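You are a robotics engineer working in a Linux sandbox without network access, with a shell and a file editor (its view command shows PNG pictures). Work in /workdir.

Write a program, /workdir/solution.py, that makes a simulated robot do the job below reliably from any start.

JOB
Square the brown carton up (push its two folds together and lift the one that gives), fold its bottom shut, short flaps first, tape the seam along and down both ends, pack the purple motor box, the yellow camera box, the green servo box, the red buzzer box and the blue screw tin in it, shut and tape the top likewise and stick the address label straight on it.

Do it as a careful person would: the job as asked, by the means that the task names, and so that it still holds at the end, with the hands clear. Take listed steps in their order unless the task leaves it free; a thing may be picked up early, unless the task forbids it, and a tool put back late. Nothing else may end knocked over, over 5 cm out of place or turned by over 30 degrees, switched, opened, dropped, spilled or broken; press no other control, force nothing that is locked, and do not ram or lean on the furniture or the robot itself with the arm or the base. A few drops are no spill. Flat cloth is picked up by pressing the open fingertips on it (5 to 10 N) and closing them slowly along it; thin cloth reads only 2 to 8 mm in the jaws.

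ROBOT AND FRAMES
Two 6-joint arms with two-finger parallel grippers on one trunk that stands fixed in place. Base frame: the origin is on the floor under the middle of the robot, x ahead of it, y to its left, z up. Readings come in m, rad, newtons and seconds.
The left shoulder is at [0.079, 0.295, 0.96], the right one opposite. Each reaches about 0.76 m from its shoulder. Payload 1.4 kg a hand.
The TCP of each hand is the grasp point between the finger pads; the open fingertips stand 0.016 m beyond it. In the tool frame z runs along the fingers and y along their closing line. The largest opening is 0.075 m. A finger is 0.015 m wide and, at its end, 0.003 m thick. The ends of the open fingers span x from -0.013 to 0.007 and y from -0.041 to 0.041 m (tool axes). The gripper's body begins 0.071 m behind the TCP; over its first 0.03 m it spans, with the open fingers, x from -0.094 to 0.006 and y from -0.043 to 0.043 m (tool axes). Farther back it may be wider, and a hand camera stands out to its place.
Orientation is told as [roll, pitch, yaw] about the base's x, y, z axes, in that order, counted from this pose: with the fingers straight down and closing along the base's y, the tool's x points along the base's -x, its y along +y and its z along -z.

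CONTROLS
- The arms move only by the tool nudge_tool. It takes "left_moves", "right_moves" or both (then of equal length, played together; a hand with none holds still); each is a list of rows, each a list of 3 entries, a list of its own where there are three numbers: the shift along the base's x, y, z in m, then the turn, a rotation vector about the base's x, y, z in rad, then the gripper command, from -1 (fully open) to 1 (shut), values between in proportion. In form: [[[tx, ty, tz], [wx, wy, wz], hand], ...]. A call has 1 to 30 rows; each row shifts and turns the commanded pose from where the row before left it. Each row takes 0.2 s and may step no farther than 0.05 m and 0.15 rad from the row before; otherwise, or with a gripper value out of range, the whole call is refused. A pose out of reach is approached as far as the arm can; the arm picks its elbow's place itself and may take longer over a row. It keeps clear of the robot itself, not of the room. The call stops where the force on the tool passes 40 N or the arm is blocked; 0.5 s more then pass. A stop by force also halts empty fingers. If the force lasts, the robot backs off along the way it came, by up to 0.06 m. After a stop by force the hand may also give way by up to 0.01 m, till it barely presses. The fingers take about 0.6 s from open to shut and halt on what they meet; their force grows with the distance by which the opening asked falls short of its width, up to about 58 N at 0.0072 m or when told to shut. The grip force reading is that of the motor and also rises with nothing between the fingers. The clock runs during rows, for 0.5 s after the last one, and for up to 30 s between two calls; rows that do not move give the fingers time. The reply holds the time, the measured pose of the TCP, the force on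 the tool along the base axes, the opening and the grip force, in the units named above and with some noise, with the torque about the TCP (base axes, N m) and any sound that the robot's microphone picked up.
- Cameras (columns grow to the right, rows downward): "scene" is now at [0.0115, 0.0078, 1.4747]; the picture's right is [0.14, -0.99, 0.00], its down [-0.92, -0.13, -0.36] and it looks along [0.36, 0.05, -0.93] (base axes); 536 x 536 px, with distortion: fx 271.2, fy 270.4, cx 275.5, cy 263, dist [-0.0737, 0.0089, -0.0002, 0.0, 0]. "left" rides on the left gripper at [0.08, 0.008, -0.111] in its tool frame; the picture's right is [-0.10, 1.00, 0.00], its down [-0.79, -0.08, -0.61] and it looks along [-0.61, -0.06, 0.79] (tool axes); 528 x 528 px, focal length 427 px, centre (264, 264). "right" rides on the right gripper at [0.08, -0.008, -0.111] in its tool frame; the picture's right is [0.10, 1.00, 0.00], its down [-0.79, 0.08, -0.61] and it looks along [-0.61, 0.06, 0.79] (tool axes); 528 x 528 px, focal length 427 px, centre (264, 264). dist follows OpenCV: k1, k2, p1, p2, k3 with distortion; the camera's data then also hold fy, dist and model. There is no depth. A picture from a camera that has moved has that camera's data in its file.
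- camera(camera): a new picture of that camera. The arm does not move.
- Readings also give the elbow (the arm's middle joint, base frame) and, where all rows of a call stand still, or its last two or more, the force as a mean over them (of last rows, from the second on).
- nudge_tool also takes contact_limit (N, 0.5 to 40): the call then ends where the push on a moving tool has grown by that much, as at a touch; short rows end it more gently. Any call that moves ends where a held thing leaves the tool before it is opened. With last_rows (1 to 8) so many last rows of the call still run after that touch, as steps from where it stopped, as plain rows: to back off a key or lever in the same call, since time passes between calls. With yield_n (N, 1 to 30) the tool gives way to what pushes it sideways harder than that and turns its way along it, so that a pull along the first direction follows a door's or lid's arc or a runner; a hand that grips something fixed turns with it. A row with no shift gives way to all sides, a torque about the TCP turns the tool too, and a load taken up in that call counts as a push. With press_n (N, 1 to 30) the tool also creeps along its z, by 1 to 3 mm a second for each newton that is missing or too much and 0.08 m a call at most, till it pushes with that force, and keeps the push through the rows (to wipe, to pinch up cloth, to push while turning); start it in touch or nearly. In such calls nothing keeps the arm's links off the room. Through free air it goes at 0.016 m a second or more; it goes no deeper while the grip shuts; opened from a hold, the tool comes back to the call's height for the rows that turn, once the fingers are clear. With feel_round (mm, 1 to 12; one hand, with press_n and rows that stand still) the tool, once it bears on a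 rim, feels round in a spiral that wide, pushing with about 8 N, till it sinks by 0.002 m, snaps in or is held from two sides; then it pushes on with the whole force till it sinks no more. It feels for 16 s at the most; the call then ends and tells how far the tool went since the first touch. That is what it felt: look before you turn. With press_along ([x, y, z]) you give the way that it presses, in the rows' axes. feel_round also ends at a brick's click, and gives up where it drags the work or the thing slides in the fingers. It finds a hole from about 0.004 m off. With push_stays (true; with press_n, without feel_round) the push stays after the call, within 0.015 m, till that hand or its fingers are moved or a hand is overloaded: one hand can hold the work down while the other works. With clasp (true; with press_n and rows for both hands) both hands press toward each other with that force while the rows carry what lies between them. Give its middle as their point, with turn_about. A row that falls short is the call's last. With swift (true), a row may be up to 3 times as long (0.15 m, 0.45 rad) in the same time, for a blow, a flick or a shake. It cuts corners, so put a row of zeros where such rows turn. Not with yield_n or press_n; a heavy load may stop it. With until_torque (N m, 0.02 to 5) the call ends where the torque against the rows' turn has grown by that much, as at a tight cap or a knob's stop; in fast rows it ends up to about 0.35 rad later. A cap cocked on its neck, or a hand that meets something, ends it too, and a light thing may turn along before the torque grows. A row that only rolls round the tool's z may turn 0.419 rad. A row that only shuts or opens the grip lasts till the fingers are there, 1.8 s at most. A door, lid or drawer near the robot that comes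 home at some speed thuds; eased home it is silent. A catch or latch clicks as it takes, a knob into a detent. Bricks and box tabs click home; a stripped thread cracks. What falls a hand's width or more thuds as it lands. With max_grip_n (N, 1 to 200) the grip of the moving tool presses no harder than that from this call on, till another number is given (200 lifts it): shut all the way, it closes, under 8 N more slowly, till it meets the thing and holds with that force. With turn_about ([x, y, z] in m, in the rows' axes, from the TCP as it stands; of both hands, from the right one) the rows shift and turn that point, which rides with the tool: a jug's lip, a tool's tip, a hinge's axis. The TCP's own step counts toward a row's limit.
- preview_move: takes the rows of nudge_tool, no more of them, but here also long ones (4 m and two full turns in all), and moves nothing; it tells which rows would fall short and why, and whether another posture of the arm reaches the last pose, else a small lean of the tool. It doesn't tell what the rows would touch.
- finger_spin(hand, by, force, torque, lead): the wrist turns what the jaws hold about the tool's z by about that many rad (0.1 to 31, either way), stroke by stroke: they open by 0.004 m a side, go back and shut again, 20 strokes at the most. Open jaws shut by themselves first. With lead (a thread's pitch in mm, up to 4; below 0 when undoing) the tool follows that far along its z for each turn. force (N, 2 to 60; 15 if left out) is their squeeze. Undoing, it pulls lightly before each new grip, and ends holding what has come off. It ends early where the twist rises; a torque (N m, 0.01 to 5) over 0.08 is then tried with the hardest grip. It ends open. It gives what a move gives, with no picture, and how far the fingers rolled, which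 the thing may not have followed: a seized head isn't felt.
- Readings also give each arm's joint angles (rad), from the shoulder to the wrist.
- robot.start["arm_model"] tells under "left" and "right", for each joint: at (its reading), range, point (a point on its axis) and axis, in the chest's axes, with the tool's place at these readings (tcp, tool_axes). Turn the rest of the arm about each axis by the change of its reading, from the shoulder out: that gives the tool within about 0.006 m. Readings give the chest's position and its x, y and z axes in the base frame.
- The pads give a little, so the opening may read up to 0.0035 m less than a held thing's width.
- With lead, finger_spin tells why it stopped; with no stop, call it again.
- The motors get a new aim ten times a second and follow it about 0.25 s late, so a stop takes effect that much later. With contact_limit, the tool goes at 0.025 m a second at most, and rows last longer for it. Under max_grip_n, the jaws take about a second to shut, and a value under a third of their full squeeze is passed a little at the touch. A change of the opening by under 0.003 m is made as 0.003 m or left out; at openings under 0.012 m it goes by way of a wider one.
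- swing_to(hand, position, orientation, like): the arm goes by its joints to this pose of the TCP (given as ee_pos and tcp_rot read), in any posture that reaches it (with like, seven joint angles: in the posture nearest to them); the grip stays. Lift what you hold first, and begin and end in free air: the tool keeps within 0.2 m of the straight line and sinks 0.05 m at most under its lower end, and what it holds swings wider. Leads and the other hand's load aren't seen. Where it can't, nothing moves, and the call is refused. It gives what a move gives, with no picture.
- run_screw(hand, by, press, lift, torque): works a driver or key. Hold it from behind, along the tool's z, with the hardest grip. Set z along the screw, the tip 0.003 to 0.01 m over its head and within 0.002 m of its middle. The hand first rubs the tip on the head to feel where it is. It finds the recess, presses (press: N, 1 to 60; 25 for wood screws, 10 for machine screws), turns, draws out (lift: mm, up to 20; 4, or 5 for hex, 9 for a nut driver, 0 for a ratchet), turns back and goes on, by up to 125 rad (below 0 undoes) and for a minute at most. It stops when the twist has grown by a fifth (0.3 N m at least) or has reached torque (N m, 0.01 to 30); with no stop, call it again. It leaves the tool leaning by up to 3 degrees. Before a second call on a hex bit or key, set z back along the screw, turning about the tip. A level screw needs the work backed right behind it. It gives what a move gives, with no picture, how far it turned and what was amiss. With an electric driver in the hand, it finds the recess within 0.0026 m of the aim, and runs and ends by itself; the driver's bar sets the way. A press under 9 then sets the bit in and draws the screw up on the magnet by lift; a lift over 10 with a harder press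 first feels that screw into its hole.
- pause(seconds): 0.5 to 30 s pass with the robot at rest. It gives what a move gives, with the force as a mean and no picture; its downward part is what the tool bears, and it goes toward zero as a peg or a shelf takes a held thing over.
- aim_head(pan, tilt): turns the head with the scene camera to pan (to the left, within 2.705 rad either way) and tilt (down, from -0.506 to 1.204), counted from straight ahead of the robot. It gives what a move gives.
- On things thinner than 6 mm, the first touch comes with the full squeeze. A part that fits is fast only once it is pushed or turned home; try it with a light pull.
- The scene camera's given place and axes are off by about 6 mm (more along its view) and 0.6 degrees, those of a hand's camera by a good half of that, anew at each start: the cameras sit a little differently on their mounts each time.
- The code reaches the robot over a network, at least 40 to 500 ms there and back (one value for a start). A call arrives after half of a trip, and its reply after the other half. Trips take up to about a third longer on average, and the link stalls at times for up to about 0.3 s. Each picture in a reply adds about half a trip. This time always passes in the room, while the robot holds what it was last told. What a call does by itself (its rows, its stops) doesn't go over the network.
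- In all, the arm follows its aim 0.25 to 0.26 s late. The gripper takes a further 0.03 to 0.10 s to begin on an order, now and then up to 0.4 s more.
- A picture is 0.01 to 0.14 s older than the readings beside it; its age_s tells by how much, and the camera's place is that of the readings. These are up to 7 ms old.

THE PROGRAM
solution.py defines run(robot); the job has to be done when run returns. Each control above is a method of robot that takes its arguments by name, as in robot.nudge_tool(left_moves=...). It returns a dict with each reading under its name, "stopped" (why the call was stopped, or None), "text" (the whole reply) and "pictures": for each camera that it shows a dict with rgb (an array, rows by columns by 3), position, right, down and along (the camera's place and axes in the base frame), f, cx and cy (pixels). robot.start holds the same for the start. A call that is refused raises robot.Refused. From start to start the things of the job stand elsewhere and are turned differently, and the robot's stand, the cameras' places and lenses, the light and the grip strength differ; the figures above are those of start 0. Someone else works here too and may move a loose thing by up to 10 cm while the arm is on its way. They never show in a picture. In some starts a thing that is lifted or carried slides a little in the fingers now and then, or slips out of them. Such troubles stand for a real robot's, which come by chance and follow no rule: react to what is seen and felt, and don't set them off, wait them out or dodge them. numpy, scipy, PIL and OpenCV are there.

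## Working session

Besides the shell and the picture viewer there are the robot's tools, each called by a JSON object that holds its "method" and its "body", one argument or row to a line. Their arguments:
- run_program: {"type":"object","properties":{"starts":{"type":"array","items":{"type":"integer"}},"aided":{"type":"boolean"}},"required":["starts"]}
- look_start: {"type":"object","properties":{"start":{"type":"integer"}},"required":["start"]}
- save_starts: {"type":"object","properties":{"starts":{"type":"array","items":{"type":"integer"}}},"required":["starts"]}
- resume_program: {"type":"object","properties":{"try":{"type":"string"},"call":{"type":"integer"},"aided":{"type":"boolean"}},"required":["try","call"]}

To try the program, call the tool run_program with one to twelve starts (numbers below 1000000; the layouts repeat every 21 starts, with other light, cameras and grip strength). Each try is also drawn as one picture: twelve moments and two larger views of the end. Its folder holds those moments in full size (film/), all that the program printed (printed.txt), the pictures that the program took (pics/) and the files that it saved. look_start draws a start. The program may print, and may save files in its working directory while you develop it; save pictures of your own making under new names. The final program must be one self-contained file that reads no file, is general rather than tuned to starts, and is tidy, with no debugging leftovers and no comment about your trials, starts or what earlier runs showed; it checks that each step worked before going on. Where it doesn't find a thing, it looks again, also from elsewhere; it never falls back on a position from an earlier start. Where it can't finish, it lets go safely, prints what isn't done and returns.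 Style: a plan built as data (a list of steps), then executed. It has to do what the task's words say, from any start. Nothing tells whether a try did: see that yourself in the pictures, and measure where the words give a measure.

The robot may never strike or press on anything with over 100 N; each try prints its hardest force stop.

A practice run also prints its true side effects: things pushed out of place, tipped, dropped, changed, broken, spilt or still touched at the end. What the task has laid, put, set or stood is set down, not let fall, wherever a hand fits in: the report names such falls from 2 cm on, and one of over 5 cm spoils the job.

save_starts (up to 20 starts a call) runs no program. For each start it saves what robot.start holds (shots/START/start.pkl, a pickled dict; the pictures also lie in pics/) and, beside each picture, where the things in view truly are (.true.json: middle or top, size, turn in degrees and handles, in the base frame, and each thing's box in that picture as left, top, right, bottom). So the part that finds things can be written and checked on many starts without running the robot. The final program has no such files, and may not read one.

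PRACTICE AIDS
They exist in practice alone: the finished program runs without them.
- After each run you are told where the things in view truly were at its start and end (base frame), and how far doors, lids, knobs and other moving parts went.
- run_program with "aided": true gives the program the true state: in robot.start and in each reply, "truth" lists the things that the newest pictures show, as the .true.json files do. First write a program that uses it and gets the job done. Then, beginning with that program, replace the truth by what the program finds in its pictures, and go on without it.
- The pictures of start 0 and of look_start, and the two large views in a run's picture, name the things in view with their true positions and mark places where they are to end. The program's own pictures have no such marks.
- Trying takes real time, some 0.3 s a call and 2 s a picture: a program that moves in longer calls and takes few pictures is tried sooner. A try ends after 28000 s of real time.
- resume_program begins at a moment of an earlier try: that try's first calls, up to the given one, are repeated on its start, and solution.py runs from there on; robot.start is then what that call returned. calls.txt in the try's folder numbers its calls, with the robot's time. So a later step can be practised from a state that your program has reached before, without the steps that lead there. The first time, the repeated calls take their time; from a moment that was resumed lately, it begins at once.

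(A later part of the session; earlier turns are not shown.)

```bash
cd /workdir; ls
```

```text
__pycache__
ba.py
cal0.py
kin0.py
last.sh
lay.py
lib.py
mont.py
ov.py
pics
plan.py
pnp.py
prim.py
runs
see.py
shots
solution.py
start0
t1.py
t10.py
t11.py
t12.py
t13.py
t14.py
t15.py
t16.py
t17.py
t18.py
t19.py
t2.py
t20.py
t21.py
t22.py
t3.py
t4.py
t5.py
t6.py
t7.py
t8.py
t9.py
v
```

```bash
cd /workdir; cat lib.py; cat solution.py
```

```text
import numpy as np, cv2, pickle, json
from scipy.spatial.transform import Rotation as Rot
np.set_printoptions(precision=4,suppress=True,linewidth=170)
TABLE=0.74
X,Y,Z=np.eye(3)
DOWN=np.diag([-1.,1,-1])
SIDE={'left':1,'right':-1}
def V(*a): return np.array(a,float)
def unit(v): v=np.asarray(v,float); return v/np.linalg.norm(v)
def rv(v): return Rot.from_rotvec(v).as_matrix()
def logr(R): return Rot.from_matrix(R).as_rotvec()
def Rx(d): return rv(X*np.radians(d))
def Ry(d): return rv(Y*np.radians(d))
def Rz(d): return rv(Z*np.radians(d))
def from_rpy(a): return Rot.from_euler('xyz',a).as_matrix()@DOWN
def to_rpy(R): return Rot.from_matrix(R@DOWN).as_euler('xyz').tolist()
def tool(z,x):
    z=unit(z); x=unit(np.asarray(x,float)-z*np.dot(x,z)); return np.c_[x,np.cross(z,x),z]
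QLO=V(-2.583,-1.536,0.035,-1.536,0.035,-2.059); QHI=V(3.019,2.059,3.054,1.536,3.107,2.059)
L1,L2,A2=0.264,np.hypot(0.245,0.06),np.arctan2(0.06,0.245)
T0=np.array([[0,0,1.],[0,1,0],[-1,0,0]])
BASE={}
def set_base(h,b): Rb=rv(b[3:]); o=V(0.06,0.3*SIDE[h],0.96); BASE[h]=(o+b[:3]-Rb@o,Rb)
set_base('left',V(8.4,1.1,-0.5,1.2,-5.2,0.1)/1e3); set_base('right',V(11.4,0.2,1.8,-6.9,-25.9,0)/1e3)
def tobase(h,w): t,Rb=BASE[h]; return t+Rb@w[0],Rb@w[1]
def unbase(h,w): t,Rb=BASE[h]; return Rb.T@(w[0]-t),Rb.T@w[1]
def ik(h,p,R):
    s=SIDE[h]; p,R=unbase(h,(p,R))
    w=p-0.1663*R[:,2]-0.044*R[:,0]-V(0.06,0.3*s,0.96)
    az=np.arctan2(w[1],w[0])
    M=rv(-Z*az)@R@T0.T
    pitch=np.arctan2(-M[2,0],M[0,0]); yaw=np.arcsin(np.clip(M[1,0],-1,1)); roll=np.arctan2(-M[1,2],M[1,1])
    r=np.hypot(w[0],w[1])-0.02-0.074*np.cos(pitch); z=w[2]+0.074*np.sin(pitch)
    d=np.hypot(r,z); c=(d*d-L1*L1-L2*L2)/(2*L1*L2)
    if abs(c)>1: return None
    bend=np.arccos(c)
    q2=np.arctan2(r,z)-np.arctan2(L2*np.sin(bend),L1+L2*np.cos(bend))
    q3=bend+A2
    return V(-s*az,q2,q3,pitch-q2-q3+np.pi/2,np.pi/2+s*yaw,-s*roll)
def chain(h,q):
    s=SIDE[h]
    R=rv(-s*q[0]*Z); p0=V(0.06,0.3*s,0.96); p1=p0+R@V(0.02,0,0)
    R=R@rv(Y*q[1]); ay=R[:,1]; p2=p1+R@V(0,0,0.264)
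    R=R@rv(Y*(q[2]-np.pi/2)); p3=p2+R@V(0.245,0,0.06)
    R=R@rv(Y*q[3]); p4=p3+R@V(0.074,0,0); a5=s*R[:,2]
    R=R@rv(s*Z*(q[4]-np.pi/2)); a6=-s*R[:,0]
    R=R@rv(-s*X*q[5]); p=p4+R@V(0.1663,0,-0.044)
    t,Rb=BASE[h]; return t+np.array([p0,p1,p2,p3,p4,p4])@Rb.T,np.array([-s*Z,ay,ay,ay,a5,a6])@Rb.T,t+Rb@p,Rb@R@T0
def fk(h,q): return chain(h,q)[2:]
def jac(h,q):
    P,A,p,R=chain(h,q); return np.vstack([np.cross(A,p-P).T,A.T])
def margin(h,p,R):
    q=ik(h,p,R)
    if q is None: return -9
    return min((q-QLO).min(),(QHI-q).min(),q[2]-A2-0.2)
def grip_for(w): return float(np.clip(1-2*w/0.075,-1,1))

OFF4={'left':V(-5,1.8,-0.9,32.3,-9.7,13.8)/1e3,'right':V(0,20.3,9.1,29.7,0.9,-20.5)/1e3}
MOUNT4={'left':V(1.8,1.8,-2.5,-3.5,-1.7,-2.3)/1e3,'right':V(-1.5,-2.1,0.4,2.1,5.4,4.5)/1e3,'scene':V(-8.4,2.3,-5.5,-5.7,-6.1,8.2)/1e3}
def gravity(h,q):
    P,A,p,R=chain(h,q); C=np.array([(P[1]+P[2])/2,(P[2]+P[3])/2,P[3],P[4],p-0.12*R[:,2]-0.044*R[:,0]]); W=-9.81*np.outer([1.2,0.9,0.4,0.4,0.7],Z)
    return np.array([np.cross(C[max(j-1,0):]-P[j],W[max(j-1,0):]).sum(0)@A[j] for j in range(6)])
GRAV=V(0,0.75,0.4,8,9,0)
def slack(h,q):
    t=gravity(h,q); return (GRAV*t+V(0,0,0,3,3.8,0)*np.tanh(t/0.05))/1e3
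def shifted(h,w,q,dq):
    p0,R0=fk(h,q); p1,R1=fk(h,q+dq); D=R1@R0.T; return p1+D@(w[0]-p0),D@w[1]
class Cam:
    def __init__(s,d):
        s.rgb=d.get('rgb'); s.p=np.array(d['position'],float)
        s.R=Rot.from_matrix(np.array([d['right'],d['down'],d['along']],float).T).as_matrix()
        s.K=np.array([[d['f'],0,d['cx']],[0,d.get('fy',d['f']),d['cy']],[0,0,1.]]); s.dist=np.array(d.get('dist',np.zeros(5)),float)
    def project(s,P):
        c=(np.asarray(P,float)-s.p)@s.R; x=c[...,:2]/c[...,2:]; r2=(x*x).sum(-1,keepdims=True)
        x=x*(1+s.dist[0]*r2+s.dist[1]*r2*r2)
        return x*[s.K[0,0],s.K[1,1]]+s.K[:2,2]
    def ray(s,uv):
        d=(np.asarray(uv,float)-s.K[:2,2])/[s.K[0,0],s.K[1,1]]; x=d.copy()
        for _ in range(8):
            r2=(x*x).sum(-1,keepdims=True); x=d/(1+s.dist[0]*r2+s.dist[1]*r2*r2)
        return np.concatenate([x,np.ones_like(x[...,:1])],-1)@s.R.T
    def hit(s,uv,z):
        r=s.ray(uv); return s.p+r*((z-s.p[2])/r[...,2:])
def load_cam(path):
    d=json.load(open(path[:-4]+'.json')); d['rgb']=cv2.imread(path)[...,::-1].copy(); return Cam(d)

class Rig:
    def __init__(s,robot):
        s.robot=robot; s.r=dict(robot.start); s.truth={}; s.calls=-1; s.mem={}; s.off=OFF4; s.mount=MOUNT4; s.note(robot.start)
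        s.cmd={h:s.pose(h) for h in SIDE}; s.raw={h:s.read(h) for h in SIDE}; s.grip={h:grip_for(s.r[h+'_opening']) for h in SIDE}
    def note(s,r):
        s.r.update(r); s.calls+=1
        for k in r:
            if 'sound' in k or 'heard' in k: print('  SOUND',k,r[k])
            if 'out of reach' in k: print('  SHORT',k[:10],str(r[k])[:110])
        for t in r.get('truth') or []: s.truth[t['name']]=t
        return r
    def read(s,h): return np.array(s.r[h+'_ee_pos']),from_rpy(s.r[h+'_tcp_rot'])
    def qr(s,h): return np.delete(np.array(s.r[h+'_joint angles']),2)
    def q(s,h): q=s.qr(h); return q+s.off[h]+slack(h,q)
    def pose(s,h): q=s.qr(h); return shifted(h,tobase(h,s.read(h)),q,s.q(h)-q)
    def toraw(s,h,w):
        q=ik(h,*w[:2]); q=s.q(h) if q is None else q; return unbase(h,shifted(h,w,q,-s.off[h]-slack(h,q)))
    def force(s,h): return np.array(s.r[h+'_ft_force'])
    def look(s,c='scene'):
        cam=Cam(s.note(s.robot.camera(camera=c))['pictures'][c])
        if c!='scene': q=s.qr(c); cam.p,cam.R=shifted(c,tobase(c,(cam.p,cam.R)),q,s.q(c)-q)
        cam.p=cam.p+cam.R@s.mount[c][:3]; cam.R=cam.R@rv(s.mount[c][3:]); return cam
    def save(s,name):
        pickle.dump((s.cmd,s.grip,s.r,s.truth,s.mem,s.calls,s.raw),open(name+'.pkl','wb')); print('CHECKPOINT',name,'call',s.calls,'clock',s.r['clock'])
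    def load(s,path):
        d=pickle.load(open('/workdir/runs/'+path+'.pkl','rb')); s.cmd,s.grip,s.r,s.truth,s.mem=d[:5]; s.note(s.robot.start); s.calls=d[5] if len(d)>5 else 0
        s.raw=d[6] if len(d)>6 else dict(s.cmd); s.cmd={h:shifted(h,tobase(h,s.raw[h]),s.qr(h),s.q(h)-s.qr(h)) for h in SIDE}
    def swing(s,h,p,R):
        s.note(s.robot.swing_to(hand=h,position=[float(a) for a in p],orientation=to_rpy(R))); s.cmd[h]=(np.array(p,float),R)
    def move(s,left=None,right=None,step=0.036,turn=0.12,hold=0,**kw):
        """each hand: waypoint (p,R[,grip]) or list of them"""
        way={h:(w if isinstance(w,list) else [w]) for h,w in (('left',left),('right',right)) if w is not None}
        n=max(len(w) for w in way.values()); cur={h:s.cmd[h]+(s.grip[h],) for h in way}; track={h:[] for h in way}
        for i in range(n):
            seg={}
            for h,w in way.items():
                t=w[min(i,len(w)-1)]; p,R,g=cur[h]
                t=(p if t[0] is None else np.array(t[0],float),R if t[1] is None else t[1],t[2] if len(t)>2 else g)
                seg[h]=(t[0]-p,logr(t[1]@R.T),t[2]); 
            k=max(1,*[int(np.ceil(max(np.linalg.norm(d)/step,np.linalg.norm(w)/turn)-1e-6)) for d,w,g in seg.values()])
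            for h,(d,w,g) in seg.items():
                for j in range(k): cur[h]=(cur[h][0]+d/k,rv(w/k)@cur[h][1],g); track[h].append(cur[h])
        rows={h:[] for h in way}; raws={h:[] for h in way}
        for h in way:
            track[h]+=[cur[h]]*hold; p,R=s.raw[h]; last=s.cmd[h]
            for t in track[h]:
                p1,R1=(p,R) if np.allclose(t[0],last[0],atol=1e-7) and np.allclose(t[1],last[1],atol=1e-7) else s.toraw(h,t); last=t
                rows[h].append([(p1-p).tolist(),(logr(R1@R.T).round(9)).tolist(),float(t[2])]); p,R=p1,R1; raws[h].append((p,R))
        N=len(next(iter(rows.values())))
        for a in range(0,N,30):
            r=s.note(s.robot.nudge_tool(**{h+'_moves':rows[h][a:a+30] for h in way},**kw))
            for h in way:
                t=track[h][min(a+30,N)-1]; s.cmd[h]=t[:2]; s.grip[h]=t[2]; s.raw[h]=raws[h][min(a+30,N)-1]
            for h in way:
                if r['stopped'] or any(k.startswith(h) and 'out of reach' in k for k in r): s.cmd[h]=s.pose(h); s.raw[h]=s.read(h)
            if r['stopped']:
                if 'contact_limit' not in kw: print('  STOPPED',r['stopped'][:95])
                return r['stopped']
    def hand(s,h,w,hold=3,**kw): return s.move(**{h:(None,None,grip_for(w))},hold=hold,**kw)
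    def show(s,h,tag=''):
        p,R=s.pose(h); print(f"{tag} t={s.r['clock']} {h} p={p} err={((p-s.cmd[h][0])*1000).round(1)} rot={np.degrees(logr(R@s.cmd[h][1].T)).round(1)} F={s.force(h)} T={s.r[h+'_ft_torque']} open={s.r[h+'_opening']} g={s.r[h+'_grasp_force']}")
    def angles(s):
        b=s.truth.get('brown carton',{})
        return ' '.join(f"{''.join(w[0] for w in n[13:].split()[:2]).upper()}={t['now']:.0f}" for n,t in sorted(s.truth.items()) if 'now' in t)+f" | {b.get('centre')} yaw {b.get('yaw')} tilt {b.get('tilt')}"
def tip(p,R): return (np.array(p)-0.016*R[:,2]+0.003*R[:,0],R)
def at(p,R,off): return (np.array(p)-R@np.array(off),R)
def brief(g,names=('left wall','left bottom flap','right bottom flap','front bottom flap','back bottom flap')):
    g.look(); b=g.truth['brown carton']; T={t['name']:t for t in g.r['truth']}
    return ' '.join(f"{''.join(w[0] for w in n.split()[:2]).upper()}={T['brown carton '+n]['now']:.0f}" if 'brown carton '+n in T else '?' for n in names)+f" {b['centre']} y{b['yaw']:.0f} t{b['tilt']}"
CAMP={'left':V(0.08,0.008,-0.111),'right':V(0.08,-0.008,-0.111)}
CAMA={'left':unit([-0.61,-0.06,0.79]),'right':unit([-0.61,0.06,0.79])}
def viewpose(h,target,d,dist,up=0.25):
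    """tool pose whose camera looks along d at target; target appears above the fingers"""
    d=unit(d); a=unit(CAMA[h]+V(-0.79,0,-0.61)*up); best=None
    R0=Rot.align_vectors([d],[a])[0].as_matrix()
    for k in range(0,360,10):
        R=rv(d*np.radians(k))@R0; p=target-d*dist-R@CAMP[h]; m=min(margin(h,p,R),0.3)+0.5*(p[2]-(target-d*dist)[2])
        if best is None or m>best[0]: best=(m,p,R)
    return best[1:]
def jway(g,h,p,R,dq=0.11,ds=0.035):
    q0=ik(h,*g.cmd[h]); q1=ik(h,p,R); n=2
    while True:
        W=[fk(h,q0+(q1-q0)*k/n) for k in range(n+1)]
        if all(np.linalg.norm(a[0]-b[0])<=ds and np.linalg.norm(logr(b[1]@a[1].T))<=dq for a,b in zip(W,W[1:])): return W[1:]
        n+=1
def gunR(t,e):
    e=np.radians(e); u=-np.cos(e)*t-np.sin(e)*Z; v=-np.sin(e)*t+np.cos(e)*Z; return np.c_[u,v,np.cross(u,v)]
def graspR(al,flip):
    a=np.radians(al); z=V(np.sin(a),0,-np.cos(a)); y=Y*flip; return np.c_[np.cross(y,z),y,z]
def aimpose(h,target,d,dist,x=-Z,up=0.15):
    a=unit(CAMA[h]+V(0.79,0,0.61)*up); R=Rot.align_vectors([unit(d),x],[a,X],weights=[np.inf,1])[0].as_matrix()
    return target-unit(d)*dist-R@CAMP[h],R
def gun_true(t,R0=None):
    from scipy.optimize import least_squares
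    c=np.array(t['centre']); hd=np.array(t['handles'][0])-c
    best=None
    for k in range(12 if R0 is None else 1):
        def f(w):
            R=rv(w); d=(np.degrees(np.arctan2(R[1,0],R[0,0]))-t['yaw']+180)%360-180
            return np.r_[(R@V(-0.094,-0.016,0)-hd)*1000,d*np.hypot(R[0,0],R[1,0]),np.degrees(np.arccos(np.clip(R[2,2],-1,1)))-t['tilt']]
        s=least_squares(f,Rot.random(random_state=k).as_rotvec() if R0 is None else logr(R0))
        if best is None or s.cost<best.cost: best=s
    return c,rv(best.x)
def carton_true(T):
    """carton frame (x to left wall, y front->back, z bottom->top) from truth list"""
    A=[];B=[]; W={'front':(-Y*0.0765,X),'back':(Y*0.0765,-X),'left':(X*0.112,Y),'right':(-X*0.112,-Y)}
    for t in T:
        n=t['name'].split()
        if n[0]!='brown' or len(n)<4 or n[2] not in W: continue
        c,ax=W[n[2]]
        if n[3]=='wall': a=c; b=t['centre']; ax=-Z
        else:
            s=-1 if n[3]=='bottom' else 1; a=c+Z*s*(0.045 if n[2] in('front','back') else 0.042); b=t['pivot']; ax=-s*ax
        for k in (-0.06,0.06): A.append(a+k*ax); B.append(np.array(b)+k*np.array(t['axis']))
    if len(A)<4: return None
    A=np.array(A);B=np.array(B); R=Rot.align_vectors(B-B.mean(0),A-A.mean(0))[0].as_matrix()
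    return B.mean(0)-R@A.mean(0),R
def state(g,cam='scene'):
    g.look(cam); T=g.r['truth']; f=carton_true(T)
    s=' '.join(f"{''.join(w[0] for w in t['name'][13:].split()[:2]).upper()}={t['now']:.0f}" for t in sorted(T,key=lambda t:t['name'][-9:]) if 'now' in t)
    if f is None: return s
    g.mem['carton']=f
    return f"c={f[0].round(3)} ex={f[1][:,0].round(2)} ez={f[1][:,2].round(2)} "+s
import sys; sys.path.insert(0,'/workdir')
from prim import *
def run(robot):
    g=Rig(robot); g.load('081_start4/c'); g.cmd={h:g.pose(h) for h in SIDE}; h='left'; st(g); t=g.truth['address label']; d=Rz(t['yaw'])@Y; d*=np.sign(d[0]); E=np.array(t['centre'])-d*0.057
    print({(p,sx):round(float(margin(h,*at(E+d*0.018,labelR(d,p,sx),TIP))),2) for p in(10,20,30) for sx in(1,-1)})
    sx=-1; R=labelR(d,20,sx); W=lambda s,z=0:at(E+d*s+Z*z,R,TIP)
    goto(g,h,W(-0.04,0.005),0.032); s=Servo(g,h); s.go(W(-0.02)); s.go(W(-0.005)); s.go(W(0.008)); s.go(W(0.018)); print(linfo(g,h),s.e); g.save('a')
    g.hand(h,0); print(linfo(g,h))
    for a,z in((0.016,0.012),(0.008,0.03),(-0.005,0.055),(-0.02,0.08),(-0.03,0.12)): s.go(W(a,z)); print(linfo(g,h),s.e)
    g.look(); g.mem['sx']=sx; g.save('b')
```

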